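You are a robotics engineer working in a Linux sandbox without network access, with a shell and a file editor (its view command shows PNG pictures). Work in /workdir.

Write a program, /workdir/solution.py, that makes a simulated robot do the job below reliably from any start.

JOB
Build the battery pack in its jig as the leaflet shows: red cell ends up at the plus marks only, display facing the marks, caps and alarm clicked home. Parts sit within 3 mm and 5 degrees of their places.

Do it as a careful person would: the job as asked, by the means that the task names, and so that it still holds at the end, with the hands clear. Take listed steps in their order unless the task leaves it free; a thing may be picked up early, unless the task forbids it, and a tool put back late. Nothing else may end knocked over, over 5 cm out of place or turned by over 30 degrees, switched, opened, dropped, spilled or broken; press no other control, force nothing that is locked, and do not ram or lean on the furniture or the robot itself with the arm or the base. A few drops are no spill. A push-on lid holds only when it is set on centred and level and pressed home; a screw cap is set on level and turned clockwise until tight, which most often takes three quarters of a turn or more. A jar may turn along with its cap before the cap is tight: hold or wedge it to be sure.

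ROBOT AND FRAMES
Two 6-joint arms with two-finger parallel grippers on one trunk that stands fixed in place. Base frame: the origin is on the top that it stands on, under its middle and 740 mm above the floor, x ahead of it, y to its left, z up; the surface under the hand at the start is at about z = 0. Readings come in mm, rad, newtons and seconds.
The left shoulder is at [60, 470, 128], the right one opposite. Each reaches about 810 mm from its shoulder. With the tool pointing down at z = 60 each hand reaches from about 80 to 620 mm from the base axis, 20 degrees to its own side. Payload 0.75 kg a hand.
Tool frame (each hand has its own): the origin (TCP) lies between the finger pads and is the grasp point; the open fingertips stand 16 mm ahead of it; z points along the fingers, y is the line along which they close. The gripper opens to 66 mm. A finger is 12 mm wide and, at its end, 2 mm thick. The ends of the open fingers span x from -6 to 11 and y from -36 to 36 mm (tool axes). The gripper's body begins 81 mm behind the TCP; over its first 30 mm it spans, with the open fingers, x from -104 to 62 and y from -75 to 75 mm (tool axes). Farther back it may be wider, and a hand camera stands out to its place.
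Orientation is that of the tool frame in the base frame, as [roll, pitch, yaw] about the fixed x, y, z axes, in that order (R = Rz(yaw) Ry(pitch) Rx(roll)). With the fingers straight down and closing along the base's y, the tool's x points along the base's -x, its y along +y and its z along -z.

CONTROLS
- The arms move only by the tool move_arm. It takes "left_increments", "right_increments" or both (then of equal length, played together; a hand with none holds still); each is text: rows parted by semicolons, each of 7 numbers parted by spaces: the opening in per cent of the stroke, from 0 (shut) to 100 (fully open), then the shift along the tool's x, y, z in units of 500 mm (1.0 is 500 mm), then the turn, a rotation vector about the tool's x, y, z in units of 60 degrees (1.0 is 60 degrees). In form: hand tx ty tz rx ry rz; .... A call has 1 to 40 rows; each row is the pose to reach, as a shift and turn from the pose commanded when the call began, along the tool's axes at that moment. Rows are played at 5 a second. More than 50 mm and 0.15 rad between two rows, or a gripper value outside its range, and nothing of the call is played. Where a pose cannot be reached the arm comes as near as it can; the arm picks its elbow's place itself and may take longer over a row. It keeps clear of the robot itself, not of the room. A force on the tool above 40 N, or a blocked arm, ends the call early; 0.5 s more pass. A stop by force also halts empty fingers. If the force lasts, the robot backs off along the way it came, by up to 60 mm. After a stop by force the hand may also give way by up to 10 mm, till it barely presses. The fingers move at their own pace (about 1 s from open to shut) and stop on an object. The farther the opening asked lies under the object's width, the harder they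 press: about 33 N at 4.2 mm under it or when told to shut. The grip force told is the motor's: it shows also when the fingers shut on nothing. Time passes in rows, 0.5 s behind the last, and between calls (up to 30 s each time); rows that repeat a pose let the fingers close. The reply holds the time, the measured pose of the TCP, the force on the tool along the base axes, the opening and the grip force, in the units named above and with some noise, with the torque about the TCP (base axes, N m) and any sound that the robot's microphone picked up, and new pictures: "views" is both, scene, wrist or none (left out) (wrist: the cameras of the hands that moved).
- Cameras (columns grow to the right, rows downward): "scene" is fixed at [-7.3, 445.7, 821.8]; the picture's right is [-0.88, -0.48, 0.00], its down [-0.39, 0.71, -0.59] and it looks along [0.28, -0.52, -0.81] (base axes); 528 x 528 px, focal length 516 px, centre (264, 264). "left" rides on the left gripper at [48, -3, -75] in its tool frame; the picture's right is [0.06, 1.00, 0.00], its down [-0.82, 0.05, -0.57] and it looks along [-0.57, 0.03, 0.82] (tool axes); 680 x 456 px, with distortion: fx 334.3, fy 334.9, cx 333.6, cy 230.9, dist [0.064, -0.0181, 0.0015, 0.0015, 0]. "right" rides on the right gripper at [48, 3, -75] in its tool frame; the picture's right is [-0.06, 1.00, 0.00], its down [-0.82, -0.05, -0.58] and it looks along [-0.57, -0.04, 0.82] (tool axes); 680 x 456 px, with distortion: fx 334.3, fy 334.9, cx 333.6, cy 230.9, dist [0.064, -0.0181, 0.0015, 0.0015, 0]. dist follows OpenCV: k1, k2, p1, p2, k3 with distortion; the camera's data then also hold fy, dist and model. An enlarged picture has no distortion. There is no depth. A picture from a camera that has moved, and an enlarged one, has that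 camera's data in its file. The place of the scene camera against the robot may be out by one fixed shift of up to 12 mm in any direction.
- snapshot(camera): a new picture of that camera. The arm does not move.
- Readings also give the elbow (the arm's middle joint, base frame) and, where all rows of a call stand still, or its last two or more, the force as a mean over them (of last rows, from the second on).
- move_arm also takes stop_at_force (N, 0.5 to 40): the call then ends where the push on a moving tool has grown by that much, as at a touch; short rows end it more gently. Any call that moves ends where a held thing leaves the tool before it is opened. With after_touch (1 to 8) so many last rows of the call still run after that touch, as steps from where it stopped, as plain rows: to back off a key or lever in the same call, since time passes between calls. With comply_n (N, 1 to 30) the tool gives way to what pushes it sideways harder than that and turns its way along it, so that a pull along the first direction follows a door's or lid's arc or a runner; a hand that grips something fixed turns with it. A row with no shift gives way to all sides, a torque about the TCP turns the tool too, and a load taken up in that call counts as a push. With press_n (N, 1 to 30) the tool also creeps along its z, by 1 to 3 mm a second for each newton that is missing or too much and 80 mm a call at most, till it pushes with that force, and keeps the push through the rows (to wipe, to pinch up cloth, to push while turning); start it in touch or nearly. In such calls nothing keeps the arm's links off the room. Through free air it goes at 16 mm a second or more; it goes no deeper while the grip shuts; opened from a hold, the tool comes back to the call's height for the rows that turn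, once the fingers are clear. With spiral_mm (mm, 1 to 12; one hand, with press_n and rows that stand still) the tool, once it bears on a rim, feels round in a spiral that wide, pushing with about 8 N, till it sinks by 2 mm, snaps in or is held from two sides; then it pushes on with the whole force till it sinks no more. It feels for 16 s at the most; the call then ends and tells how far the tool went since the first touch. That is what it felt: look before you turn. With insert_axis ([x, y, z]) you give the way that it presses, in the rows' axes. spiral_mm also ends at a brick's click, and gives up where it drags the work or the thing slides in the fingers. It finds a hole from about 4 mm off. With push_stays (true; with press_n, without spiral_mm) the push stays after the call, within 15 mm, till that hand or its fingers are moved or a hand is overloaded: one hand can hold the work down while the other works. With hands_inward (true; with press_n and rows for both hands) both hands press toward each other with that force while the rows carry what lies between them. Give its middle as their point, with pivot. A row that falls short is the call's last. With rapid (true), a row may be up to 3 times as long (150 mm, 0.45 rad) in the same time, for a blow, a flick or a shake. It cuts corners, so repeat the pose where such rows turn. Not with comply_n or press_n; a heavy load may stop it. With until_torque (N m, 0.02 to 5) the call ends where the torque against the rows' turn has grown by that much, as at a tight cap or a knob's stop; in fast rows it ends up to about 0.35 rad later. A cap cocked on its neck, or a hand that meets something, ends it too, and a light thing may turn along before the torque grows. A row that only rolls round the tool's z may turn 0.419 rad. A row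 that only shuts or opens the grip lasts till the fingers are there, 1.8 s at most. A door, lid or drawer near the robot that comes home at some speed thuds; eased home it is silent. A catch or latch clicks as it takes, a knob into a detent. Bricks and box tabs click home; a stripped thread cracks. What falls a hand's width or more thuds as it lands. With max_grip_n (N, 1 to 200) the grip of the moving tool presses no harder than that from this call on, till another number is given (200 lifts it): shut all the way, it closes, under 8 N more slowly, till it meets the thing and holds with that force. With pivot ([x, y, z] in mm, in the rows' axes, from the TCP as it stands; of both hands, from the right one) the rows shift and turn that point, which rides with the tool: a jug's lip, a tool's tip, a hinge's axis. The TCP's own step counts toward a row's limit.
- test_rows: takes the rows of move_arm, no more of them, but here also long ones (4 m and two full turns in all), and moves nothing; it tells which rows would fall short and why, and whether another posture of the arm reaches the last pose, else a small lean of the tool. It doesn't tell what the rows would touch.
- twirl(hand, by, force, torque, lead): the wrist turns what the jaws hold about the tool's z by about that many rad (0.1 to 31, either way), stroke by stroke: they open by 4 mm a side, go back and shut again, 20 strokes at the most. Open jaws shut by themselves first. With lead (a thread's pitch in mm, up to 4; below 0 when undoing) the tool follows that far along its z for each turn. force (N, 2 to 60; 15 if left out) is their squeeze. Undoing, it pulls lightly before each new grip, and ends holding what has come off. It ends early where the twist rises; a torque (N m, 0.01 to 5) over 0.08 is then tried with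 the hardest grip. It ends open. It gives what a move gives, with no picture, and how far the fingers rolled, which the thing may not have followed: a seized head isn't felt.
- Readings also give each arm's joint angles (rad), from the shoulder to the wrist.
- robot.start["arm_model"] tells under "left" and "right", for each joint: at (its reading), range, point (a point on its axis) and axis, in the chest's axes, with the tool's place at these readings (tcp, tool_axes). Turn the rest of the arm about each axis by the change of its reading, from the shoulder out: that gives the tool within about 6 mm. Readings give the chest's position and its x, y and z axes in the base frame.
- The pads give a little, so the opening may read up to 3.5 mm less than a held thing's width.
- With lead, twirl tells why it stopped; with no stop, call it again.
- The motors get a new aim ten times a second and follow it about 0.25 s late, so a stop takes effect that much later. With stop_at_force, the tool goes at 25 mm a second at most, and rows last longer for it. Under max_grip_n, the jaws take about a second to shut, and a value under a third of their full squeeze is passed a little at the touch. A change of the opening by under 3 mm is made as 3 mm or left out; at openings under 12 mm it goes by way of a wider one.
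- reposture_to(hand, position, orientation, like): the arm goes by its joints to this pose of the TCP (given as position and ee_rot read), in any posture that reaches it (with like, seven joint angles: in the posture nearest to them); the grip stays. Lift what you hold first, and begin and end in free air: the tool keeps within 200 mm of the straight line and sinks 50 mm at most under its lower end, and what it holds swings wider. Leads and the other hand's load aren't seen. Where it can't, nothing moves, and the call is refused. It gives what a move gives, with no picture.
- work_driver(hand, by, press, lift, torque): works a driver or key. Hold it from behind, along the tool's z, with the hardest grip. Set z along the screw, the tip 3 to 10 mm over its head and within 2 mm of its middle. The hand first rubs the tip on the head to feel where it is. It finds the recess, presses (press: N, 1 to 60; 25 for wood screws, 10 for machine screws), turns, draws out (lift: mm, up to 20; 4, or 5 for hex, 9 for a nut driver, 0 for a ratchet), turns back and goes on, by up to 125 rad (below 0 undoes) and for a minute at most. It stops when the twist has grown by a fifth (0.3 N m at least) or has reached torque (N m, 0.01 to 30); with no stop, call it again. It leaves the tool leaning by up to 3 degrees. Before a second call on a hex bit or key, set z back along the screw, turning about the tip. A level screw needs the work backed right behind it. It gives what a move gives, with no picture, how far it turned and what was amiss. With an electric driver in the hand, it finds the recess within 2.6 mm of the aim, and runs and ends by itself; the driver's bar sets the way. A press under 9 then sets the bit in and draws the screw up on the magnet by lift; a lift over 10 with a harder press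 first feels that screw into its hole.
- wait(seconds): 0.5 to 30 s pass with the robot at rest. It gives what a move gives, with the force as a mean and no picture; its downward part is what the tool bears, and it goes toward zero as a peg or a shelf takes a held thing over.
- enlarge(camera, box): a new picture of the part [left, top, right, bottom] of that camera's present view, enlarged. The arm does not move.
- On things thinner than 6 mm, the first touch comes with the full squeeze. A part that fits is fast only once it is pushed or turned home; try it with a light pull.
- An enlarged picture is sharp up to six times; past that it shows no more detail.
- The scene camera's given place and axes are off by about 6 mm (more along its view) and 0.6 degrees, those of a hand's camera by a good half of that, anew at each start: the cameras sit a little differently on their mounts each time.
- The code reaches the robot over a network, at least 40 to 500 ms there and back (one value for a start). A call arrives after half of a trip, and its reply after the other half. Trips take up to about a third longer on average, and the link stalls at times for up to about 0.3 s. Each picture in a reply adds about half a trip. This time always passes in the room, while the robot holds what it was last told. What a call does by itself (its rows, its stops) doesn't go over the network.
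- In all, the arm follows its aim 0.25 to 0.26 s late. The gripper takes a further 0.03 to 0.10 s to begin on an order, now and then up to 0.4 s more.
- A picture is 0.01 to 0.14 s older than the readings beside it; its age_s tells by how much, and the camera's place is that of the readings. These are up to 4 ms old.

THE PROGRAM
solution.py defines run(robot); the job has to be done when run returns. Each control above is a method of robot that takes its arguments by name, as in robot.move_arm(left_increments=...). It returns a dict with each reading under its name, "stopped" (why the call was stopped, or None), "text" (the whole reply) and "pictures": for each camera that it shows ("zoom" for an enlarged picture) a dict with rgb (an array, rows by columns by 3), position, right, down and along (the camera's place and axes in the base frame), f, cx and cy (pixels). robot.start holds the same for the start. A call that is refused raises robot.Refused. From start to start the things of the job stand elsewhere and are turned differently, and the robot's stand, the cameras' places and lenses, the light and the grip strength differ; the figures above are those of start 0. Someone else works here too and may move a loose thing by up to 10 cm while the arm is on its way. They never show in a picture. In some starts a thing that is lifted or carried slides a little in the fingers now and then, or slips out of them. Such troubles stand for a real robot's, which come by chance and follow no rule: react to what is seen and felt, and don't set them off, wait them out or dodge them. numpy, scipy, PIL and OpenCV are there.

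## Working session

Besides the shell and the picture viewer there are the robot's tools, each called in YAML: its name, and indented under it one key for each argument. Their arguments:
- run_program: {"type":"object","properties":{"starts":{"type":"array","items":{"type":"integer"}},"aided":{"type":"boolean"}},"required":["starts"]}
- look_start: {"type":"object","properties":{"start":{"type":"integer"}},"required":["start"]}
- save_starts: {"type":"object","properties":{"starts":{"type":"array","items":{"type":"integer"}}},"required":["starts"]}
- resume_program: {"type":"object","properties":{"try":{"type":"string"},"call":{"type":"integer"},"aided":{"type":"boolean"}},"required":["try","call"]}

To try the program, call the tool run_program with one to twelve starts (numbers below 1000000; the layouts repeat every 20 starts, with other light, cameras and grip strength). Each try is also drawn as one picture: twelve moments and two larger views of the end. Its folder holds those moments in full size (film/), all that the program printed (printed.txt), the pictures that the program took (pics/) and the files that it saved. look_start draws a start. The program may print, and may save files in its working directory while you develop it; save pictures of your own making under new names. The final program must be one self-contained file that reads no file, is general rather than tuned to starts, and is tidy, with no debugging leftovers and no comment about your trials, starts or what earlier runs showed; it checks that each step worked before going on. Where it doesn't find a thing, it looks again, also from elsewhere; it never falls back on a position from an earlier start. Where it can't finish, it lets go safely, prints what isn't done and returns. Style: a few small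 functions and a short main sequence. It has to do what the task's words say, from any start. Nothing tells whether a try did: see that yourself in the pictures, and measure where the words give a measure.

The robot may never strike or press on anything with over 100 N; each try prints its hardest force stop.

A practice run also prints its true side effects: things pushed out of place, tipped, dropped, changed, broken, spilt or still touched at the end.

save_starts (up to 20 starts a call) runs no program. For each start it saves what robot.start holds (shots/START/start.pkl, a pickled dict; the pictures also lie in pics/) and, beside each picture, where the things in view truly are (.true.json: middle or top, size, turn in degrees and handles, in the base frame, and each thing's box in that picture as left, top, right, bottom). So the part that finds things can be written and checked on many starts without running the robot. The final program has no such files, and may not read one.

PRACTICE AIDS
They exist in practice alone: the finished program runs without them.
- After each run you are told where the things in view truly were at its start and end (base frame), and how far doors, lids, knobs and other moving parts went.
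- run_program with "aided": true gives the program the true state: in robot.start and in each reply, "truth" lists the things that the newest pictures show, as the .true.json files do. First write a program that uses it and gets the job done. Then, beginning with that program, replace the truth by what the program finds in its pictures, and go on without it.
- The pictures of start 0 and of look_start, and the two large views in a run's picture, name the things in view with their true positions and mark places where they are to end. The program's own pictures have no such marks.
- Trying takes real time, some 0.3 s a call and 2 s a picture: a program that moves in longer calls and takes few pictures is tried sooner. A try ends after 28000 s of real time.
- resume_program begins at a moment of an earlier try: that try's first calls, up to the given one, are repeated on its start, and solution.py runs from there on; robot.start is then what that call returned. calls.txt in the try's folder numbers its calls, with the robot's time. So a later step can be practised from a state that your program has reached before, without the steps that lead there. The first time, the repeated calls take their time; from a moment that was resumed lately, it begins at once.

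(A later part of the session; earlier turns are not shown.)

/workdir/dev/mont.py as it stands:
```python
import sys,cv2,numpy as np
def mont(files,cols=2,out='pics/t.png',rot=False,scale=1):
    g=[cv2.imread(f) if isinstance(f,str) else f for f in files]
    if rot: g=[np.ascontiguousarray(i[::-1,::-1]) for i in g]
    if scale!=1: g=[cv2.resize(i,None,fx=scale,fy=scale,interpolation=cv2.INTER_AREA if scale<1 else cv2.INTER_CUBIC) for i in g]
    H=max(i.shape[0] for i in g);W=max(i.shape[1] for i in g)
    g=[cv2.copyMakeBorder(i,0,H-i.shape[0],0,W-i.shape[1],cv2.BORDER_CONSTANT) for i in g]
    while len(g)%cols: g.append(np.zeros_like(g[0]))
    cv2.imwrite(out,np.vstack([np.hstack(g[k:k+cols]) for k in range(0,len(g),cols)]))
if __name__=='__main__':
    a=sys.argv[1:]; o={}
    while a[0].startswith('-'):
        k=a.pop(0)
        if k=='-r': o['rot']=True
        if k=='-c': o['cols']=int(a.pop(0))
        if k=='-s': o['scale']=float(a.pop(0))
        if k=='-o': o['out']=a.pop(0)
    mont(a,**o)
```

```bash
cd /workdir; cat src/d_fit.py src/e_hand.py; cat dev/lib.py dev/kin0.py dev/base0.py
```

```text
# ---------------------------------------------------------------- pictures and fitting

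def stated_pose(picture):
    axes = np.array([picture[k] for k in ("right", "down", "along")]).T
    return pose(picture["position"], Rotation.from_matrix(axes).as_matrix())


class View:
    """A picture without distortion, and the pose of the camera that took it."""

    def __init__(self, picture, at=None):
        self.rgb, self.f = picture["rgb"], picture["f"]
        self.centre = np.array([picture["cx"], picture["cy"]]) - 0.5
        if "dist" in picture:
            lens = np.array([[self.f, 0, self.centre[0]], [0, picture["fy"], self.centre[1]], [0, 0, 1]])
            plain = np.array([[self.f, 0, self.centre[0]], [0, self.f, self.centre[1]], [0, 0, 1]])
            self.rgb = cv2.undistort(self.rgb, lens, np.array(picture["dist"], float), None, plain)
        self.pose = stated_pose(picture) if at is None else at
        self.soft = cv2.GaussianBlur(np.float32(self.rgb), (0, 0), 0.7)
        self.open = (self.rgb.max(2) > 0).astype(np.uint8)
        self.open[:3] = self.open[-3:] = self.open[:, :3] = self.open[:, -3:] = 0

    @property
    def eye(self):
        return self.pose[:3, 3]

    def project(self, points):
        p = apply(inv(self.pose), points)
        return self.centre + self.f * p[..., :2] / np.maximum(p[..., 2:], 1)

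    def rays(self, pixels):
        flat = (np.asarray(pixels, float) - self.centre) / self.f
        return unit(np.concatenate([flat, np.ones_like(flat[..., :1])], -1) @ self.pose[:3, :3].T)

    def on_level(self, pixels, z):
        ray = self.rays(pixels)
        return self.eye + ray * (z - self.eye[2]) / np.minimum(ray[..., 2:], -0.05)

    def shows(self, pixels):
        return sample(self.open, pixels, cv2.INTER_NEAREST) > 0


def sample(image, pixels, mode=cv2.INTER_LINEAR):
    grid = np.float32(pixels) if pixels.ndim == 3 else np.float32(pixels)[:, None]
    if not grid.size:
        return np.zeros(pixels.shape[:-1] + image.shape[2:], image.dtype)
    out = cv2.remap(image, grid, None, mode)
    return out if pixels.ndim == 3 else out[:, 0]


def trace(bodies, eye, rays):
    """Range and paint of what each ray meets first, among the bodies and the table."""
    far = np.where(rays[:, 2] < 0, -eye[2] / np.minimum(rays[:, 2], -1e-9), np.inf)
    paint = np.full(len(rays), HUE["wood"])
    for shape, at in bodies:
        reach, hue = shape.cast(apply(inv(at), eye), rays @ at[:3, :3])
        paint = np.where(reach < far, hue, paint)
        far = np.minimum(far, reach)
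    return far, paint


def visible_edges(view, shape, at, others):
    """Edge points of a body that a view should show: place, pixel, normal and the paints on both sides."""
    corner, point, along = shape.edges_from(apply(inv(at), view.eye))
    corner, point, along = apply(at, corner), apply(at, point), along @ at[:3, :3].T
    pixel = view.project(corner)
    run = view.project(corner + 0.1 * along) - pixel
    reach = np.linalg.norm(corner - view.eye, axis=1)
    keep = np.flatnonzero(view.shows(pixel) & (np.linalg.norm(run, axis=1) * reach > 0.03 * view.f))
    bodies = [(shape, at)] + list(others)
    keep = keep[trace(bodies, view.eye, unit(corner[keep] - view.eye))[0] > reach[keep] - 0.5]
    point, pixel, normal, scale = point[keep], pixel[keep], unit(run[keep, ::-1] * (1, -1)), view.f / reach[keep]
    beside = np.concatenate([pixel + k * normal for k in (-3, -1, 1, 3)])
    paint = trace(bodies, view.eye, view.rays(beside))[1].reshape(4, -1).T
    keep = (paint[:, 0] == paint[:, 1]) & (paint[:, 2] == paint[:, 3]) & ((paint[:, 1] != paint[:, 2]) | (scale > 2.5))
    return point[keep], view.project(point[keep]), normal[keep], paint[keep, 1:3]


def edge_response(view, pixel, normal, paints, span):
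    """At every pixel step along each edge's normal: the gradient, and how like that edge it looks."""
    line = pixel[:, None] + np.arange(-span - 1, span + 2)[None, :, None] * normal[:, None]
    across = (normal[:, ::-1] * (1, -1))[:, None]
    profile = sum(sample(view.soft, line + k * across) for k in (-1.3, 0, 1.3)) / 3
    slope = tones(profile[:, 2:]) - tones(profile[:, :-2])
    wanted = TONES[paints[:, 1]] - TONES[paints[:, 0]]
    agree = np.clip(1.5 * (unit(slope) * unit(wanted)[:, None]).sum(2), 0, 1)
    agree = np.where(paints[:, :1] != paints[:, 1:], agree, 0.5)
    power, free = (slope ** 2).sum(2), sample(view.open, line, cv2.INTER_NEAREST)
    like = agree * power / (power + 0.07 ** 2) * free[:, 2:] * free[:, :-2]
    return np.linalg.norm(profile[:, 2:] - profile[:, :-2], axis=2), like


def edge_rows(view, point, normal, frame):
    """Pixels that each edge point moves along its normal per mm and degree that the frame moves."""
    local = apply(inv(view.pose), point)
    towards = np.c_[normal, -(normal * local[:, :2]).sum(1) / local[:, 2]] * (view.f / local[:, 2:])
    towards = towards @ view.pose[:3, :3].T @ frame[:3, :3]
    return np.c_[towards, np.radians(np.cross(apply(inv(frame), point), towards))]


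def nearest_peaks(strength, like, guess, width):
    """For each edge point the best gradient peak near the guess: its offset and its worth."""
    span = strength.shape[1] // 2
    left, mid, right = strength[:, :-2], strength[:, 1:-1], strength[:, 2:]
    peak = (mid >= left) & (mid > right)
    where = np.arange(1 - span, span) + 0.5 * (right - left) / np.maximum(2 * mid - left - right, 1e-6) * peak
    worth = peak * like[:, 1:-1] * np.exp(-0.5 * ((where - guess[:, None]) / width) ** 2)
    best = np.arange(len(mid)), worth.argmax(1)
    return where[best], worth[best]


def coarse_shift(rows, response, spread):
    """The pose change, searched from many draws of the prior, under which most edge points fall on edges."""
    rarity = ((rows @ np.linalg.inv(rows.T @ rows + np.linalg.inv(spread))) * rows).sum(1)
    pick = RNG.choice(len(rows), 400, p=rarity / rarity.sum())
    rows, response, span = rows[pick], np.pad(response[pick], ((0, 0), (1, 1))), response.shape[1] // 2 + 1
    prior, offsets = np.linalg.inv(spread), np.arange(-span, span + 1)
    outer = (rows[:, :, None] * rows[:, None]).reshape(-1, 36)
    tries = (RNG.normal(size=(1500, 6)) * RNG.uniform(0, 1.4, (1500, 1))) @ np.linalg.cholesky(spread).T
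    for blur, keep in zip(np.geomspace(max(span / 12, 1.5), 1.0, 5), (120, 60, 30, 15, 8)):
        mass = gaussian_filter1d(response, blur, axis=1, mode="constant")
        centre = gaussian_filter1d(response * offsets, blur, axis=1, mode="constant") / (mass + 1e-6)
        mass[:, [0, -1]] = 0
        for _ in range(4):
            index = np.arange(len(rows)), np.clip(np.rint(tries @ rows.T) + span, 0, 2 * span).astype(int)
            trust = mass[index] * blur
            best = np.argsort(0.002 * ((tries @ prior) * tries).sum(1) - np.sqrt(trust + 0.05).mean(1))[:keep]
            trust = trust[best] * 100 / len(rows) / blur ** 2
            pull = (trust * centre[index[0], index[1][best]]) @ rows
            tries = np.linalg.solve((trust @ outer).reshape(-1, 6, 6) + prior, pull[..., None])[..., 0]
    return tries[0]


def fit(shape, at, views, sigma, others=(), frame=None, coarse=True, edges=visible_edges):
    """Moves a body till its edges lie on those in the views.

    sigma is how unsure its pose is (mm and degrees, along and about the axes of frame).
    Returns the pose, the share of its edges that was found, and what the views tell of the pose.
    """
    frame = at if frame is None else frame
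    spread = np.diag(np.square(sigma, dtype=float)) if np.ndim(sigma) == 1 else sigma
    prior, total = np.linalg.inv(spread), np.zeros(6)
    share, info = 0.0, np.zeros((6, 6))
    for wide in ((True, False, False) if coarse else (False, False)):
        now = frame @ step(total) @ inv(frame) @ at
        seen = [(view, *edges(view, shape, now, others)) for view in views]
        seen = [s for s in seen if len(s[1]) > 3]
        if sum(len(s[1]) for s in seen) < 12:
            return at, 0.0, np.zeros((6, 6))
        rows = np.concatenate([edge_rows(s[0], s[1], s[3], frame @ pose(total[:3])) for s in seen])
        span = int(np.clip(2.5 * np.sqrt(((rows @ spread) * rows).sum(1)).mean() + 4, 8, 90)) if wide else 7
        strength, like = map(np.concatenate, zip(*(edge_response(s[0], *s[2:], span) for s in seen)))
        change = np.zeros(6)
        if wide:
            change = coarse_shift(rows, like ** 2, spread)
        for width in (3, 2.2, 1.6, 1.2, 1.2):
            where, worth = nearest_peaks(strength, like, rows @ change, width)
            trust = worth / max(1.0, worth.sum() / 40) / 0.6 ** 2
            info = (rows.T * trust) @ rows
            change = np.linalg.solve(info + prior, (rows.T * trust) @ where - prior @ total)
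        total = unstep(pose(total[:3]) @ step(change) @ step(np.r_[0, 0, 0, total[3:]]))
        share = worth.sum() / sum(np.where(s[4][:, 0] == s[4][:, 1], 0.5, 1.0).sum() for s in seen)
    return frame @ step(total) @ inv(frame) @ at, share, info


# ---------------------------------------------------------------- the hand (tool axes)

TIP = 16.0
# Sections of a finger: z, its x from and to, and its inner and outer face beyond half the opening.
FINGER = np.array([[TIP, -5.1, 5.1, 0.8, 2.1], [-18.7, -18.5, 11.8, 4.6, 16.7],
                   [-38.7, -26.3, 21.0, 6.8, 26.0], [-50, -30, 31, 7, 29], [-72, -24, 24, 7, 29]])
# The rest of the hand as boxes: rail, camera, mount and wrist.
PALM = [((-24, -78, -102), (30, 78, -73)), ((30, -12, -95), (64, 12, -68)),
        ((-106, -32, -135), (-40, 32, -92)), ((-38, -42, -235), (38, 42, -100))]


def finger_corners(opening, side, z):
    x0, x1, inner, outer = (np.interp(-z, -FINGER[:, 0], FINGER[:, k]) for k in range(1, 5))
    return np.array([(x, side * (opening / 2 + y), z) for x, y in ((x0, inner), (x1, inner), (x1, outer), (x0, outer))])


def hide_fingers(view, tool, opening):
    for side in ENDS:
        for near, far in zip(FINGER[:-1, 0], FINGER[1:, 0]):
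            corners = np.r_[finger_corners(opening, side, near), finger_corners(opening, side, far)]
            outline = cv2.convexHull(np.int32(np.rint(view.project(apply(tool, corners)))))
            cv2.fillConvexPoly(view.open, outline, 0)
            cv2.polylines(view.open, [outline], True, 0, int(view.f / 70))


def finger_edges(view, opening, tool, _others):
    """The outline of the fingertips, in the form that visible_edges gives."""
    found = []
    for side in ENDS:
        tip, root = finger_corners(opening, side, TIP), finger_corners(opening, side, -18.7)
        middle = view.project(apply(tool, np.r_[tip, root].mean(0)))
        for a, b in ((tip[0], tip[1]), (tip[0], root[0]), (tip[2], root[2])):
            point = apply(tool, a + np.linspace(0.1, 0.9, 12)[:, None] * (b - a))
            pixel = view.project(point)
            normal = unit(pixel[-1] - pixel[0])[::-1] * (1, -1)
            normal *= np.sign(normal @ (pixel[0] - middle))
            found.append((point, pixel, normal + 0 * pixel, np.tile([HUE["black"], HUE["silver"]], (12, 1))))
    return [np.concatenate(column) for column in zip(*found)]


def true_mount(pictures, mount, opening):
    """The camera's pose on the hand, from where its pictures show the fingers."""
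    views = [View(picture, mount) for picture in pictures]
    tool = np.eye(4)
    for sigma in ([5, 5, 6, 0.3, 0.3, 0.3], [2, 2, 3, 0.2, 0.2, 0.2]):
        tool, share, _ = fit(opening, tool, views, sigma, frame=mount, edges=finger_edges)
    return inv(tool) @ mount, share
import sys, json, pickle, glob, os, time
sys.path.insert(0, '/workdir/dev')
from mont import mont
for f in [g[9:] for g in sorted(glob.glob('/workdir/src/*.py'))]:
    exec(compile(open('/workdir/' + f).read(), f, 'exec'))
np.set_printoptions(precision=2, suppress=True, linewidth=170)
def loadpic(png):
    d = json.load(open(png[:-4] + '.json')); d['rgb'] = np.ascontiguousarray(cv2.imread(png)[:, :, ::-1]); return d
def overlay(view, bodies, scale=2, crop=None):
    im = cv2.resize(view.rgb[:, :, ::-1], None, fx=scale, fy=scale, interpolation=cv2.INTER_CUBIC)
    for i, (s, at) in enumerate(bodies):
        _, px, n, pa = visible_edges(view, s, at, bodies[:i] + bodies[i + 1:])
        for p in (px + 0.5) * scale - 0.5:
            cv2.circle(im, tuple(np.int32(np.rint(p * 16))), 16, (255, 0, 255), -1, cv2.LINE_AA, 4)
    if crop: im = im[int(crop[1] * scale):int(crop[3] * scale), int(crop[0] * scale):int(crop[2] * scale)]
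    return im
def locate(view, shape, at, sigma, others=(), coarse=True):
    frame = pose(view.eye)
    new, share, info = fit(shape, at, [view], sigma, others, frame, coarse)
    view.pose = at @ inv(new) @ view.pose
    return share, info
from scipy.spatial import cKDTree
def bundle(make, D, free, items, spacing, widths=(4,4,3,3,2.5,2,1.5,1.2), sigd=1.0, span=14):
    D = dict(D); D0 = dict(D)
    for it, width in enumerate(widths):
        S = Shape(make(D), spacing)
        T0 = np.array(make(D), float)[:, :6]
        dT = [(np.array(make({**D, k: D[k] + 0.01}), float)[:, :6] - T0) / 0.01 for k in free]
        K = len(free); A = np.eye(K) / sigd ** 2 * 10.0; b = -np.array([D[k] - D0[k] for k in free]) / sigd ** 2 * 10; sh = []; back = []
        for I in items:
            at = I['at']; R_, J_, W_, E_ = [], [], [], []
            for v in I['views']:
                pt, px, n, pa = visible_edges(v, S, at, I.get('others', ()))
                if len(pt) < 10: continue
                loc = apply(inv(at), pt)
                corner, rounded, _ = S.edges_from(apply(inv(at), v.eye))
                idx = cKDTree(rounded).query(loc)[1]; loc = corner[idx]
                own = np.where(idx < len(S.edges[3]), S.edges[3][np.minimum(idx, len(S.edges[3]) - 1)], np.abs(S.gaps(loc) + 1e3 * ~S.round).argmin(1))
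                c = np.clip((loc - S.lo[own]) / (S.hi[own] - S.lo[own]), 0, 1)
                rows = edge_rows(v, pt, n, at)
                J_.append(np.stack([((d[own, :3] * (1 - c) + d[own, 3:] * c) * rows[:, :3]).sum(1) for d in dT], 1)); R_.append(rows)
                st, w = edge_response(v, px, n, pa, span)
                where, worth = nearest_peaks(st, w, np.zeros(len(px)), width); W_.append(worth); E_.append(where)
            if not R_: continue
            rows, Jd, worth, where = map(np.concatenate, (R_, J_, W_, E_)); sh.append(worth.mean())
            Hc = (rows.T * worth) @ rows + np.diag(1 / np.square(I.get('sigma', [2, 2, 2, 1, 1, 1]), dtype=float)); Hx = (Jd.T * worth) @ rows; g = (rows.T * worth) @ where
            A += (Jd.T * worth) @ Jd - Hx @ np.linalg.solve(Hc, Hx.T)
            b += (Jd.T * worth) @ where - Hx @ np.linalg.solve(Hc, g); back.append((I, Hc, Hx, g))
        d = np.linalg.solve(A, b)
        for k, x in zip(free, d): D[k] = round(float(D[k] + x), 3)
        for I, Hc, Hx, g in back: I['at'] = I['at'] @ step(np.linalg.solve(Hc, g - Hx.T @ d))
    print('share', np.array(sh), 'last change %.2f' % np.abs(d).max())
    print(', '.join('%s=%.2f' % (k, v) for k, v in D.items()))
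    return D
def zviews(l):
    vs = [View(z) for z in l['zooms']]; full = View(l['r']['pictures'][l['side']])
    m = cv2.dilate(MASKS[l['side']].astype(np.uint8), np.ones((3, 3)))
    for v in vs:
        v.rel = inv(full.pose) @ v.pose
        g = np.dstack(np.meshgrid(np.arange(v.rgb.shape[1]), np.arange(v.rgb.shape[0])))
        v.open[sample(m, (g - v.centre) / v.f * full.f + full.centre, cv2.INTER_NEAREST) > 0] = 0
    full.open[m > 0] = 0
    return full, vs
MASKS = pickle.load(open('/workdir/dev/masks.pkl', 'rb'))
def finger_mask(pics):
    m = np.percentile([View(p).rgb.max(2) for p in pics], 80, axis=0) < 95
    return cv2.dilate(m.astype(np.uint8), np.ones((9, 9))) > 0
UP_LEN, UP_ANG, FORE, HAND = np.hypot(300, 60), np.arctan2(60, 300), 300.0, 199.7
def rv(v): return Rot.from_rotvec(v).as_matrix()
def fk(side, q):
    s = -1 if side == 'left' else 1
    R = rv([0, 0, s * q[0]]) @ rv([0, q[1], 0]); p = np.array([60, -470.0 * s, 128]) + R @ [60, 0, 300]
    R = R @ rv([0, q[2], 0]); p = p + R @ [0, 0, FORE]
    R = R @ rv([0, 0, s * q[3]]) @ rv([0, q[4], 0]) @ rv([0, 0, s * q[5]])
    return p + R @ [0, 0, HAND], R
def ik(side, p, R):
    s = -1 if side == 'left' else 1
    w = p - R[:, 2] * HAND - [60, -470.0 * s, 128]
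    a = np.arctan2(w[1], w[0]); r = np.hypot(w[0], w[1]); d = np.linalg.norm(w)
    if d > UP_LEN + FORE - 1: return None
    bend = np.arccos((d * d - UP_LEN ** 2 - FORE ** 2) / (2 * UP_LEN * FORE))
    q1 = np.arctan2(r, w[2]) - np.arctan2(FORE * np.sin(bend), UP_LEN + FORE * np.cos(bend)) - UP_ANG
    q2 = bend + UP_ANG
    M = (rv([0, 0, a]) @ rv([0, q1 + q2, 0])).T @ R
    e = Rot.from_matrix(M).as_euler('ZYZ')
    return np.array([s * a, q1, q2, s * e[0], e[1], s * e[2]])
def joints(r, side): return np.delete(np.array(r[side + '_joint angles']), 2)
import numpy as np, cv2, pickle, time
from scipy.spatial.transform import Rotation as Rot

def rpy(v): return Rot.from_euler('xyz', v).as_matrix()
DOWN = np.diag([-1.0, 1.0, -1.0])
def Rz(d): return Rot.from_euler('z', d, degrees=True).as_matrix()
def Ry(d): return Rot.from_euler('y', d, degrees=True).as_matrix()
def Rx(d): return Rot.from_euler('x', d, degrees=True).as_matrix()

class Arm:
    def __init__(s, robot, side):
        s.robot, s.side = robot, side
        s.read(robot.start)
        s.cp, s.cR = s.p.copy(), s.R.copy()
        s.open = 100
    def read(s, r):
        s.r = r
        s.p = np.array(r[s.side + '_position']); s.R = rpy(r[s.side + '_ee_rot'])
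    def rows(s, p, R, step=40, ang=0.14, hold=0):
        d = s.cR.T @ (np.array(p) - s.cp); w = Rot.from_matrix(s.cR.T @ R).as_rotvec()
        n = int(max(1, np.ceil(np.linalg.norm(d) / step), np.ceil(np.linalg.norm(w) / ang)))
        fr = list(np.arange(1, n + 1) / n) + [1] * hold
        return '; '.join('%.1f ' % s.open + ' '.join('%.5f' % v for v in [*(d * f / 500), *(w * f / np.radians(60))]) for f in fr)
    def go(s, p, R=None, step=40, hold=0, **kw):
        R = s.cR if R is None else R
        r = s.robot.move_arm(**{s.side + '_increments': s.rows(p, R, step, hold=hold)}, **kw)
        s.cp, s.cR = np.array(p, float), R
        s.read(r)
        return r

def project(pic, P):
    d = np.array(P, float) - pic['position']
    return np.array([pic['cx'] + pic['f'] * (d @ pic['right']) / (d @ pic['along']), pic['cy'] + pic['f'] * (d @ pic['down']) / (d @ pic['along'])]), d @ pic['along']
def zoom_on(robot, pic, cam, P, size):
    uv, z = project(pic, P); h, w = pic['rgb'].shape[:2]
    a = size * pic['f'] / z / 2; b = a * h / w
    box = [max(0, uv[0] - a), max(0, uv[1] - b), min(w, uv[0] + a), min(h, uv[1] + b)]
    return robot.enlarge(camera=cam, box=[int(v) for v in box])
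def look_at(arm, P, R, dist, up=18):
    ray = Ry(0) @ np.array([-np.sin(np.radians(35 - up)), 0, np.cos(np.radians(35 - up))])
    return np.array(P) - R @ (np.array([48, 0, -75]) + ray * dist)
```

```bash
cd /workdir; cat dev/armfit.py dev/armdata.py dev/mont.py; cat solution.py; ls shots/0 shots/0/pics; python -c "
import json;d=json.load(open('shots/0/pics/000_scene.true.json'));print(json.dumps(d)[:5000])"
```

```text
exec(open('/workdir/dev/lib.py').read())
from scipy.optimize import least_squares
data=pickle.load(open('dev/armdata.pkl','rb'))
def chain(side,q):
    s=-1 if side=='left' else 1; q=np.degrees(q); F=[]
    T=pose((60,-470*s,128))
    for shift,ax,a in (((0,0,0),s*Z,q[0]),((0,0,0),Y,q[1]),((60,0,300),Y,q[2]),((0,0,300),s*Z,q[3]),((0,0,0),Y,q[4]),((0,0,0),s*Z,q[5])):
        T=T@pose(shift); F.append((T[:3,3].copy(),T[:3,:3]@ax)); T=T@turn(ax,a)
    return F,T@pose((0,0,199.7))
def grav(side,q):
    F,T=chain(side,q); w=F[4][0]; e=F[2][0]; sh=F[1][0]
    ms=[((sh+e)/2+ (e-sh)*0.2,0.8,1),(e+(w-e)*0.6,0.75,2),(apply(T,(-8,0,-120)),0.75,5)]
    return np.array([sum(m*9.81e-3*np.cross(p-F[j][0],-Z)@F[j][1] for p,m,k in ms if k>=j) for j in range(6)])
def feats(d,kind):
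    F,T=chain(d['side'],d['q']); p=apply(d['tcp'],(0,0,0)); R=d['tcp'][:3,:3]
    J=np.array([np.r_[np.radians(np.cross(a,p-o)),a] for o,a in F]).T
    g=grav(d['side'],d['q'])
    cols=[J]
    if 'm' in kind: cols+=[np.block([[R,np.zeros((3,3))],[np.zeros((3,3)),R]])]
    if 'b' in kind: cols+=[np.c_[np.r_[np.eye(3),np.zeros((3,3))],np.array([np.r_[np.radians(np.cross(a,p-F[0][0])),a] for a in (X,Y)]).T]]
    if 'g' in kind: cols+=[(J*g)[:,1:5]]
    if 's' in kind: cols+=[(J*np.tanh(g/0.05))[:,3:]]
    if 'k' in kind: cols+=[J*(d['q']-[0.9,0.2,1.3,0,1.6,0])]
    if 'h' in kind: cols+=[J*np.sin(d['q']),J*np.cos(d['q'])]
    return np.hstack(cols)
def err(d):
    true=d['true']@inv(d['read'])@d['tcp']
    return np.r_[true[:3,3]-d['tcp'][:3,3],Rotation.from_matrix(true[:3,:3]@d['tcp'][:3,:3].T).as_rotvec(degrees=True)]
if __name__=='__main__':
  for side in ('right','left'):
    ds=[d for d in data if d['side']==side and d['tag']=='cal']; E=np.array([err(d) for d in ds]); W=np.array([1,1,1,3,3,3.])
    print(side,'share',np.round([d['share'] for d in ds],2).min(),'raw rms',np.sqrt((E**2).mean(0)))
    for kind in ('j','jm','jmb','jmg','jmgs','jmgk','jmgsb','jmgsbk'):
        A=np.array([feats(d,kind) for d in ds]); n=A.shape[2]
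        def sol(idx):
            a=(A[idx]*W[:,None]).reshape(-1,n); return np.linalg.solve(a.T@a+np.eye(n)*0.1,a.T@(E[idx]*W).ravel())
        x=sol(np.arange(len(ds))); loo=np.array([E[i]-A[i]@sol(np.delete(np.arange(len(ds)),i)) for i in range(len(ds))])
        print(' ',kind,'loo rms',np.sqrt((loo**2).mean(0)), x if kind in('jmg','jmgs','jmgk') else '')
  hs=[d for d in data if d['tag']=='hyst']; e0=np.mean([err(d) for d in hs],0)
  for d in hs[::2]: print(d['cp'],err(d)-e0)
exec(open('/workdir/dev/lib.py').read())
S=Shape(fixture_solids(D),2.0); at=pose((282,-25,0)); cell=Shape(cell_solids(DL))
others=[(cell,pose((x,y,9.2))) for x,y in ((265,207),(265,117),(397,176),(265,162),(379,113),(325,207))]
others+=[(Shape(box('pcb',(28,181),18,21)),pose((423,-137,0))),(Shape(box('black',(13,38),16,40)),pose((285,-215,0)))]
log=pickle.load(open('runs/004_start0/log.pkl','rb')); out=[]
for l in log:
    if l['tag']=='scene': continue
    r=l['r']; sd=l['side']
    v=View(r['pictures'][sd]); v.open[MASKS[sd]]=0; p0=v.pose.copy()
    locate(v,S,at,[8,8,8,3,3,3],others); locate(v,S,at,[3,3,3,1,1,1],others); sh,info=locate(v,S,at,[3,3,3,1,1,1],others,False)
    out.append(dict(side=sd,tag=l['tag'],read=p0,true=v.pose,share=sh,info=info,q=np.delete(r[sd+'_joint angles'],2),cp=l['cp'],tcp=pose(r[sd+'_position'],Rotation.from_euler('xyz',r[sd+'_ee_rot']).as_matrix())))
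pickle.dump(out,open('dev/armdata.pkl','wb'))
import sys,cv2,numpy as np
def mont(files,cols=2,out='pics/t.png',rot=False,scale=1):
    g=[cv2.imread(f) if isinstance(f,str) else f for f in files]
    if rot: g=[np.ascontiguousarray(i[::-1,::-1]) for i in g]
    if scale!=1: g=[cv2.resize(i,None,fx=scale,fy=scale,interpolation=cv2.INTER_AREA if scale<1 else cv2.INTER_CUBIC) for i in g]
    H=max(i.shape[0] for i in g);W=max(i.shape[1] for i in g)
    g=[cv2.copyMakeBorder(i,0,H-i.shape[0],0,W-i.shape[1],cv2.BORDER_CONSTANT) for i in g]
    while len(g)%cols: g.append(np.zeros_like(g[0]))
    cv2.imwrite(out,np.vstack([np.hstack(g[k:k+cols]) for k in range(0,len(g),cols)]))
if __name__=='__main__':
    a=sys.argv[1:]; o={}
    while a[0].startswith('-'):
        k=a.pop(0)
        if k=='-r': o['rot']=True
        if k=='-c': o['cols']=int(a.pop(0))
        if k=='-s': o['scale']=float(a.pop(0))
        if k=='-o': o['out']=a.pop(0)
    mont(a,**o)
import numpy as np, cv2, pickle, time
from scipy.spatial.transform import Rotation as Rot

def rpy(v): return Rot.from_euler('xyz', v).as_matrix()
DOWN = np.diag([-1.0, 1.0, -1.0])
def Rz(d): return Rot.from_euler('z', d, degrees=True).as_matrix()
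def Ry(d): return Rot.from_euler('y', d, degrees=True).as_matrix()
def Rx(d): return Rot.from_euler('x', d, degrees=True).as_matrix()

class Arm:
    def __init__(s, robot, side):
        s.robot, s.side = robot, side
        s.read(robot.start)
        s.cp, s.cR = s.p.copy(), s.R.copy()
        s.open = 100
    def read(s, r):
        s.r = r
        s.p = np.array(r[s.side + '_position']); s.R = rpy(r[s.side + '_ee_rot'])
    def rows(s, p, R, step=40, ang=0.14, hold=0):
        d = s.cR.T @ (np.array(p) - s.cp); w = Rot.from_matrix(s.cR.T @ R).as_rotvec()
        n = int(max(1, np.ceil(np.linalg.norm(d) / step), np.ceil(np.linalg.norm(w) / ang)))
        fr = list(np.arange(1, n + 1) / n) + [1] * hold
        return '; '.join('%.1f ' % s.open + ' '.join('%.5f' % v for v in [*(d * f / 500), *(w * f / np.radians(60))]) for f in fr)
    def go(s, p, R=None, step=40, hold=0, **kw):
        R = s.cR if R is None else R
        r = s.robot.move_arm(**{s.side + '_increments': s.rows(p, R, step, hold=hold)}, **kw)
        s.cp, s.cR = np.array(p, float), R
        s.read(r)
        return r

def project(pic, P):
    d = np.array(P, float) - pic['position']
    return np.array([pic['cx'] + pic['f'] * (d @ pic['right']) / (d @ pic['along']), pic['cy'] + pic['f'] * (d @ pic['down']) / (d @ pic['along'])]), d @ pic['along']
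def zoom_on(robot, pic, cam, P, size):
    uv, z = project(pic, P); h, w = pic['rgb'].shape[:2]
    a = size * pic['f'] / z / 2; b = a * h / w
    box = [max(0, uv[0] - a), max(0, uv[1] - b), min(w, uv[0] + a), min(h, uv[1] + b)]
    return robot.enlarge(camera=cam, box=[int(v) for v in box])
def look_at(arm, P, R, dist, up=18):
    ray = Ry(0) @ np.array([-np.sin(np.radians(35 - up)), 0, np.cos(np.radians(35 - up))])
    return np.array(P) - R @ (np.array([48, 0, -75]) + ray * dist)
UP_LEN, UP_ANG, FORE, HAND = np.hypot(300, 60), np.arctan2(60, 300), 300.0, 199.7
def rv(v): return Rot.from_rotvec(v).as_matrix()
def fk(side, q):
    s = -1 if side == 'left' else 1
    R = rv([0, 0, s * q[0]]) @ rv([0, q[1], 0]); p = np.array([60, -470.0 * s, 128]) + R @ [60, 0, 300]
    R = R @ rv([0, q[2], 0]); p = p + R @ [0, 0, FORE]
    R = R @ rv([0, 0, s * q[3]]) @ rv([0, q[4], 0]) @ rv([0, 0, s * q[5]])
    return p + R @ [0, 0, HAND], R
def ik(side, p, R):
    s = -1 if side == 'left' else 1
    w = p - R[:, 2] * HAND - [60, -470.0 * s, 128]
    a = np.arctan2(w[1], w[0]); r = np.hypot(w[0], w[1]); d = np.linalg.norm(w)
    if d > UP_LEN + FORE - 1: return None
    bend = np.arccos((d * d - UP_LEN ** 2 - FORE ** 2) / (2 * UP_LEN * FORE))
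    q1 = np.arctan2(r, w[2]) - np.arctan2(FORE * np.sin(bend), UP_LEN + FORE * np.cos(bend)) - UP_ANG
    q2 = bend + UP_ANG
    M = (rv([0, 0, a]) @ rv([0, q1 + q2, 0])).T @ R
    e = Rot.from_matrix(M).as_euler('ZYZ')
    return np.array([s * a, q1, q2, s * e[0], e[1], s * e[2]])
def joints(r, side): return np.delete(np.array(r[side + '_joint angles']), 2)

def run(robot):
    L, R = Arm(robot, 'left'), Arm(robot, 'right')
    log = []
    def view(A, tag, P, Rm, dist, size, offs=((0, 0, 0),), up=14):
        r = A.go(look_at(A, P, Rm, dist, up), Rm, views='wrist', hold=3)
        pic = r['pictures'][A.side]
        z = [zoom_on(robot, pic, A.side, np.add(P, o), size)['pictures']['zoom'] for o in offs]
        log.append(dict(side=A.side, tag=tag, r=r, zooms=z)); print(tag, (A.p - A.cp).round(1), r['stopped'])
    Lh, Rh = ([250, 380, 300], Rz(-20) @ DOWN), ([250, -380, 300], Rz(20) @ DOWN)
    L.go(*Lh)
    T3 = [(0, -65, 0), (0, 0, 0), (0, 65, 0)]; T2 = [(0, -50, 0), (0, 50, 0)]
    if robot.start['left_position'][2] > 308:
        for Rm in (Ry(21), Ry(-15), Rz(20) @ Ry(-30), Rz(90) @ Ry(-5), Rz(160) @ Ry(-10)):
            view(R, 'case', [282, -25, 45], Rm @ DOWN, 250, 130, T3)
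        for Rm in (Rz(100) @ Ry(0), Rz(20) @ Ry(-25), Ry(8)):
            view(R, 'pcb', [423, -137, 25], Rm @ DOWN, 200, 125, T2)
        for Rm in (Rz(0) @ Ry(-25), Rz(70) @ Ry(-20), Rz(160) @ Ry(-20)):
            view(R, 'alarm', [285, -215, 25], Rm @ DOWN, 190, 100)
        for Rm in (Rz(140) @ Ry(-25), Rz(70) @ Ry(-30), Rz(30) @ Ry(10)):
            view(R, 'blue', [258, -297, 16], Rm @ DOWN, 180, 75)
        for Rm in (Rz(60) @ Ry(-30), Rz(30) @ Ry(10)):
            view(R, 'cap', [210, -204, 16], Rm @ DOWN, 180, 75)
        R.go([300, -170, 200], DOWN)
        for o in (100, 60, 30, 0, 100):
            R.open = o; r = R.go(R.cp, hold=7, views='wrist'); log.append(dict(side='right', tag='finger', r=r, zooms=[robot.enlarge(camera='right', box=[200, 100, 480, 288])['pictures']['zoom']]))
        R.go(*Rh)
        for Rm in (Rz(-10) @ Ry(15), Rz(-25) @ Ry(-25), Rz(-90) @ Ry(-10)):
            view(L, 'spacer', [165, 83, 8], Rm @ DOWN, 210, 125, [(-9, -50, 0), (9, 50, 0)])
        for Rm in (Rz(-10) @ Ry(-25), Rz(-90) @ Ry(0)):
            view(L, 'cell', [280, 162, 40], Rm @ DOWN, 260, 170)
        # the right hand as the left camera sees it
        Rm = Rz(-90) @ Ry(-55) @ DOWN
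        L.go([300, 250, 300], Rz(-60) @ DOWN); L.go([300, 130, 260], Rm)
        for yaw in (0, 90, 180):
            R.go([300, -200, 170], Rz(yaw) @ DOWN)
            r = robot.snapshot(camera='left'); log.append(dict(side='left', tag='hand', r=r, pose=(R.p, R.R), zooms=[zoom_on(robot, r['pictures']['left'], 'left', R.p + [0, 0, 80], 420)['pictures']['zoom'], zoom_on(robot, r['pictures']['left'], 'left', R.p + [0, 0, 30], 200)['pictures']['zoom']]))
    else:
        for Rm in (Rz(0) @ Ry(-25), Rz(64) @ Ry(10), Rz(150) @ Ry(-25), Rz(-30) @ Ry(-30)):
            view(R, 'alarm2', [314, -191, 16], Rm @ DOWN, 190, 100)
        for Rm in (Rz(0) @ Ry(-30), Rz(90) @ Ry(10), Rz(180) @ Ry(-25)):
            view(R, 'cap2', [182, -213, 8], Rm @ DOWN, 180, 75)
    pickle.dump(log, open('log.pkl', 'wb'))
shots/0:
pics
start.pkl

shots/0/pics:
000_left.json
000_left.png
000_left.true.json
000_right.json
000_right.png
000_right.true.json
000_scene.json
000_scene.png
000_scene.true.json
{"time_s": 0.0, "things": [{"name": "battery cell", "centre": [265.0, 207.0, 44.0], "size": [21.0, 21.0, 70.0], "yaw": -90.0, "tilt": 0, "foot_top_z": [9.0, 79.0], "box": [182, 363, 200, 393]}, {"name": "battery cell", "centre": [265.0, 117.0, 44.0], "size": [21.0, 21.0, 70.0], "yaw": -65.0, "tilt": 180, "foot_top_z": [9.0, 79.0], "box": [213, 320, 228, 349]}, {"name": "battery cell", "centre": [397.0, 176.0, 44.0], "size": [21.0, 21.0, 70.0], "yaw": 27.0, "tilt": 0, "foot_top_z": [9.0, 79.0]}, {"name": "battery cell", "centre": [265.0, 162.0, 44.0], "size": [21.0, 21.0, 70.0], "yaw": -15.0, "tilt": 180, "foot_top_z": [9.0, 79.0], "box": [198, 341, 214, 371]}, {"name": "battery cell", "centre": [379.0, 113.0, 44.0], "size": [21.0, 21.0, 70.0], "yaw": 44.0, "tilt": 0, "foot_top_z": [9.0, 79.0], "box":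 [158, 290, 176, 321]}, {"name": "battery cell", "centre": [325.0, 207.0, 44.0], "size": [21.0, 21.0, 70.0], "yaw": 35.0, "tilt": 180, "foot_top_z": [9.0, 79.0], "box": [157, 347, 170, 376]}, {"name": "cell spacer", "centre": [165.0, 83.0, 8.0], "size": [181.0, 28.0, 16.0], "yaw": 80.0, "tilt": 0, "foot_top_z": [0.0, 16.0], "box": [242, 313, 319, 400]}, {"name": "contact board", "centre": [423.0, -137.0, 27.0], "size": [181.0, 28.0, 18.0], "yaw": -90.0, "tilt": 0, "foot_top_z": [18.0, 36.0], "box": [192, 184, 248, 246]}, {"name": "lock cap", "centre": [201.0, -141.0, 16.0], "size": [16.0, 16.0, 14.0], "yaw": 89.0, "tilt": 0, "foot_top_z": [9.0, 24.0], "box": [315, 249, 323, 259]}, {"name": "lock cap", "centre": [210.0, -204.0, 16.0], "size": [16.0, 16.0, 14.0], "yaw": 16.0, "tilt": 0, "foot_top_z": [9.0, 24.0], "box": [324, 226, 332, 236]}, {"name": "socket cap", "centre": [258.0, -297.0, 16.0], "size": [21.0, 13.0, 17.0], "yaw": 159.0, "tilt": 90, "foot_top_z": [9.0, 22.0], "box": [320, 187, 333, 200]}, {"name": "voltage alarm", "centre": [285.0, -215.0, 25.0], "size": [38.0, 13.0, 30.0], "yaw": -90.0, "tilt": 0, "foot_top_z": [10.0, 40.0], "box": [291, 199, 305, 220]}, {"name": "cell case", "centre": [282.0, -25.0, 52.0], "size": [180.0, 28.0, 85.0], "yaw": -90.0, "tilt": 0, "foot_top_z": [9.0, 94.0], "box": [221, 223, 283, 319]}, {"name": "green project board", "centre": [327.0, -25.0, 12.0], "size": [550.0, 260.0, 23.0], "yaw": -90.0, "tilt": 0, "foot_top_z": [0.0, 23.0], "box": [88, 165, 352, 431]}, {"name": "battery pack leaflet", "centre": [599.0, 0.0, 133.0], "size": [420.0, 193.0, 265.0], "yaw": -98.0, "tilt": 0, "foot_top_z": [0.0, 265.0], "box": [0, 60, 215, 328]}, {"name": "blue club t-shirt", "centre": [342.0, 426.0, 39.0], "corners": [[242.0, 454.0, 10.0],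 [278.0, 325.0, 12.0], [427.0, 388.0, 14.0], [410.0, 535.0, 8.0]], "top_z": 131.0, "own_corners": [[347.0, 507.0, 6.0], [365.0, 431.0, 5.0], [244.0, 410.0, 5.0], [415.0, 487.0, 7.0]], "lies_open": 0.17, "neck": [289.0, 334.0, 6.0], "box": [0, 425, 142, 528]}]}
```

View /workdir/start0/pics/000_scene.png

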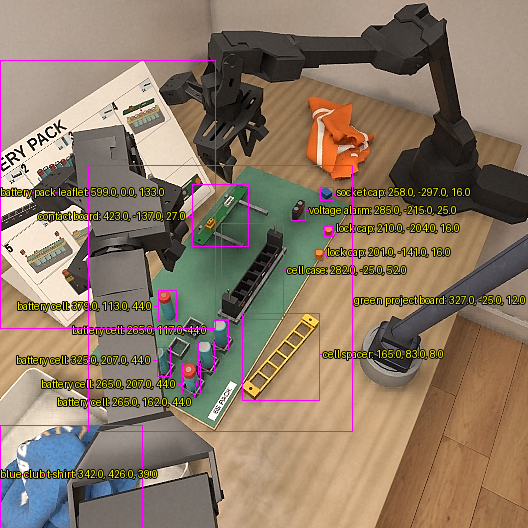

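View /workdir/shots/0/pics/000_right.png

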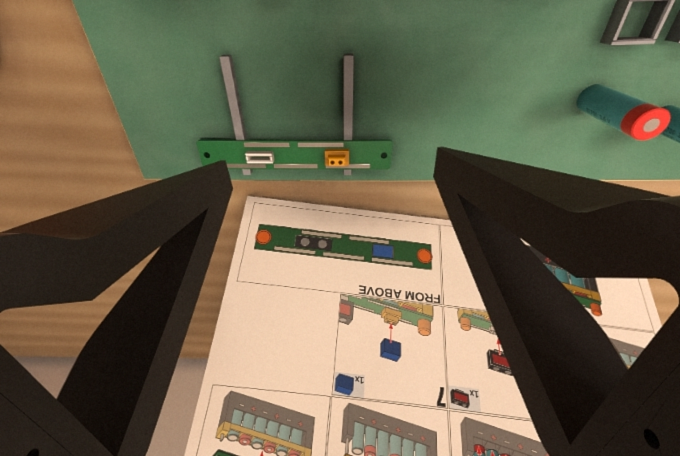

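```bash
cd /workdir; cat > dev/truth.py <<'E'
import json,glob,numpy as np
def truth(n):
    T={}
    for c in ('scene','left','right'):
        for t in json.load(open(f'/workdir/shots/{n}/pics/000_{c}.true.json'))['things']:
            T[(t['name'],tuple(t['centre']))]=t
    return sorted(T.values(),key=lambda t:t['name'])
if __name__=='__main__':
    ab={'battery cell':'C','cell spacer':'SP','contact board':'PCB','lock cap':'L','socket cap':'B','voltage alarm':'A','cell case':'case','battery pack leaflet':'leaf'}
    for n in range(20):
        s=[]
        for t in truth(n):
            if t['name'] in ab:
                c=t['centre']
                if t['name']=='battery cell' and abs(c[0]-295)in(30,) and t['tilt'] in(0,180): s.append('C' + ('d' if t['tilt'] else 'u')); continue
                s.append('%s(%d,%d,%d y%d t%d)'%(ab[t['name']],*c,t['yaw'],t['tilt']))
        print(n,' '.join(s))
E
python dev/truth.py
```

```text
0 Cu Cd C(397,176,44 y27 t0) Cd C(379,113,44 y44 t0) Cd leaf(599,0,133 y-98 t0) case(282,-25,52 y-90 t0) SP(165,83,8 y80 t0) PCB(423,-137,27 y-90 t0) L(201,-141,16 y89 t0) L(210,-204,16 y16 t0) B(258,-297,16 y159 t90) A(285,-215,25 y-90 t0)
1 C(298,274,35 y23 t0) Cd C(427,174,44 y-16 t0) Cd C(389,146,44 y-94 t0) Cd leaf(589,-48,133 y-94 t0) case(282,-25,52 y-90 t0) SP(307,-304,15 y176 t23) PCB(423,-137,27 y-90 t0) L(91,-157,7 y-120 t0) L(88,-92,7 y106 t0) B(128,-249,7 y-11 t90) A(265,-183,16 y59 t90)
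2 C(208,220,44 y58 t0) Cd C(386,155,44 y147 t0) Cd C(376,105,44 y-15 t0) Cd leaf(588,-16,133 y-87 t0) case(282,-25,52 y-90 t0) SP(363,-137,26 y-90 t0) PCB(177,-72,12 y94 t15) L(280,-173,16 y93 t0) L(182,-213,8 y-94 t88) B(102,-209,7 y-26 t90) A(314,-191,16 y64 t90)
3 C(252,245,44 y-25 t0) Cd Cu Cd C(371,71,44 y-175 t0) Cd leaf(593,-37,133 y-84 t0) case(282,-25,52 y-90 t0) SP(347,-228,21 y102 t20) PCB(380,-43,24 y50 t4) L(204,-172,16 y28 t0) L(81,-166,7 y-24 t0) B(222,-233,16 y-122 t90) A(310,-197,16 y-78 t90)
4 C(302,286,10 y0 t90) Cd C(427,152,44 y-140 t0) Cd C(405,67,44 y-178 t0) Cd leaf(592,-34,133 y-95 t0) case(282,-25,52 y-90 t0) SP(136,-144,8 y-122 t0) PCB(392,-61,25 y-63 t5) L(244,-82,16 y-3 t0) L(252,-151,16 y99 t0) B(137,-298,7 y70 t90) A(285,-215,25 y-90 t0)
5 C(212,244,44 y-1 t0) Cd C(366,187,44 y-95 t0) Cd C(321,100,44 y-179 t0) Cd leaf(580,27,133 y-92 t0) case(282,25,52 y-90 t0) SP(364,-230,17 y-171 t0) PCB(423,-87,27 y-90 t0) L(228,-22,16 y31 t0) L(108,-66,7 y-47 t0) B(97,-155,7 y53 t90) A(256,-93,16 y-15 t90)
6 C(297,285,10 y0 t90) Cd C(387,183,44 y-116 t0) Cd C(382,44,44 y106 t0) Cd case(282,-25,52 y-90 t0) SP(183,36,15 y-67 t8) PCB(423,-137,27 y-90 t0) L(142,-131,7 y78 t0) L(81,-146,7 y-22 t0) B(91,-260,7 y-92 t90) A(276,-148,16 y-92 t90)
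7 C(80,246,35 y-116 t0) Cd Cu Cd C(312,91,44 y16 t0) Cd case(282,-25,52 y-90 t0) SP(384,110,17 y-97 t0) PCB(423,-137,27 y-90 t0) L(42,-67,7 y71 t0) L(65,-196,7 y-137 t0) B(257,-246,16 y-70 t90) A(274,-181,16 y26 t90)
8 C(143,247,10 y-96 t90) Cd Cu Cd C(358,107,44 y87 t0) Cd case(282,-25,52 y-90 t0) SP(164,58,8 y102 t0) PCB(423,-137,27 y-90 t0) L(140,-122,7 y-120 t0) L(217,-128,16 y-25 t0) B(175,-234,7 y-96 t90) A(267,-192,16 y44 t90)
9 C(134,56,35 y102 t0) Cd Cu Cd C(360,105,44 y121 t0) Cd leaf(571,-29,133 y-91 t0) case(282,-25,52 y-90 t0) SP(132,-145,8 y57 t0) PCB(385,-24,23 y-80 t3) L(252,-182,16 y-73 t0) L(257,-229,16 y-147 t0) B(33,-264,7 y13 t90) A(316,-247,16 y-73 t90)
10 C(206,217,44 y25 t0) Cd Cu Cd Cu Cd leaf(565,-5,133 y-90 t0) case(282,-25,52 y-90 t0) SP(398,130,17 y97 t0) PCB(347,-71,26 y-103 t5) L(171,-58,7 y138 t180) L(210,-140,16 y-85 t0) B(145,-177,7 y38 t90) A(246,-123,16 y-73 t90)
11 C(209,206,44 y18 t0) Cd C(386,182,44 y101 t0) Cd C(393,89,44 y117 t0) Cd leaf(594,-13,133 y-86 t0) case(282,-25,52 y-90 t0) SP(158,-106,13 y-62 t5) PCB(423,-137,27 y-90 t0) L(290,-175,16 y13 t0) L(255,-210,16 y-30 t0) B(160,-259,7 y38 t90) A(313,-233,16 y79 t90)
12 C(154,154,35 y153 t0) Cd C(393,99,44 y-73 t0) Cd C(394,60,44 y97 t0) Cd leaf(595,-103,133 y-95 t0) case(282,-75,52 y-90 t0) SP(363,-187,26 y-90 t0) PCB(301,-367,14 y171 t11) L(209,-152,16 y-19 t0) L(163,-216,7 y-14 t0) B(113,-210,7 y-73 t90) A(315,-199,16 y3 t90)
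13 C(143,281,35 y-43 t0) Cd Cu Cd Cu Cd leaf(594,-21,133 y-89 t0) case(282,-25,52 y-90 t0) SP(374,-195,26 y-92 t5) PCB(423,-137,27 y-90 t0) L(105,-25,7 y-85 t0) L(187,-189,8 y83 t87) B(205,-274,16 y-173 t90) A(256,-210,16 y90 t90)
14 C(162,154,35 y178 t0) Cd Cu Cd C(350,108,44 y55 t0) Cd leaf(587,-3,133 y-90 t0) case(282,-25,52 y-90 t0) SP(186,-30,15 y107 t10) PCB(423,-137,27 y-90 t0) L(100,-67,7 y23 t0) L(13,-104,7 y-117 t0) B(192,-257,12 y-180 t90) A(285,-215,25 y-90 t0)
15 C(206,236,44 y81 t0) Cd C(383,181,44 y63 t0) Cd C(374,125,44 y103 t0) Cd leaf(579,-16,133 y-93 t0) case(282,-25,52 y-90 t0) SP(142,69,13 y-54 t4) PCB(423,-137,27 y-90 t0) L(216,-124,16 y83 t0) L(91,-174,7 y16 t0) B(139,-206,7 y-58 t90) A(307,-217,17 y68 t94)
16 C(302,335,10 y0 t90) Cd C(373,185,44 y13 t0) Cd C(412,150,44 y167 t0) Cd leaf(588,36,133 y-83 t0) case(282,25,52 y-90 t0) SP(368,-23,25 y98 t5) PCB(423,-87,27 y-90 t0) L(238,-52,16 y146 t0) L(183,-69,7 y-141 t0) B(248,-229,16 y86 t90) A(308,-147,16 y-58 t90)
17 C(226,208,44 y140 t0) Cd Cu Cd C(399,100,44 y14 t0) Cd leaf(573,-44,133 y-88 t0) case(282,-25,52 y-90 t0) SP(363,-137,26 y-90 t0) PCB(423,-137,27 y-90 t0) L(229,-109,16 y-76 t0) L(133,-125,7 y2 t0) B(231,-296,16 y-143 t90) A(312,-235,16 y-71 t90)
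18 C(210,227,44 y-99 t0) Cd C(388,148,44 y87 t0) Cd C(360,105,44 y-160 t0) Cd leaf(589,-54,133 y-90 t0) case(282,-25,52 y-90 t0) SP(363,-137,26 y-90 t0) PCB(423,-137,27 y-90 t0) L(162,-147,7 y-151 t0) L(186,-245,8 y86 t88) B(140,-231,7 y-141 t90) A(309,-153,16 y-59 t90)
19 C(204,280,35 y-91 t0) Cd Cu Cd Cu Cd leaf(583,1,133 y-88 t0) case(282,-25,52 y-90 t0) SP(205,-28,17 y-97 t0) PCB(381,68,18 y-99 t0) L(117,-144,7 y34 t0) L(265,-229,16 y13 t0) B(147,-283,7 y22 t90) A(308,-228,16 y-106 t90)
```

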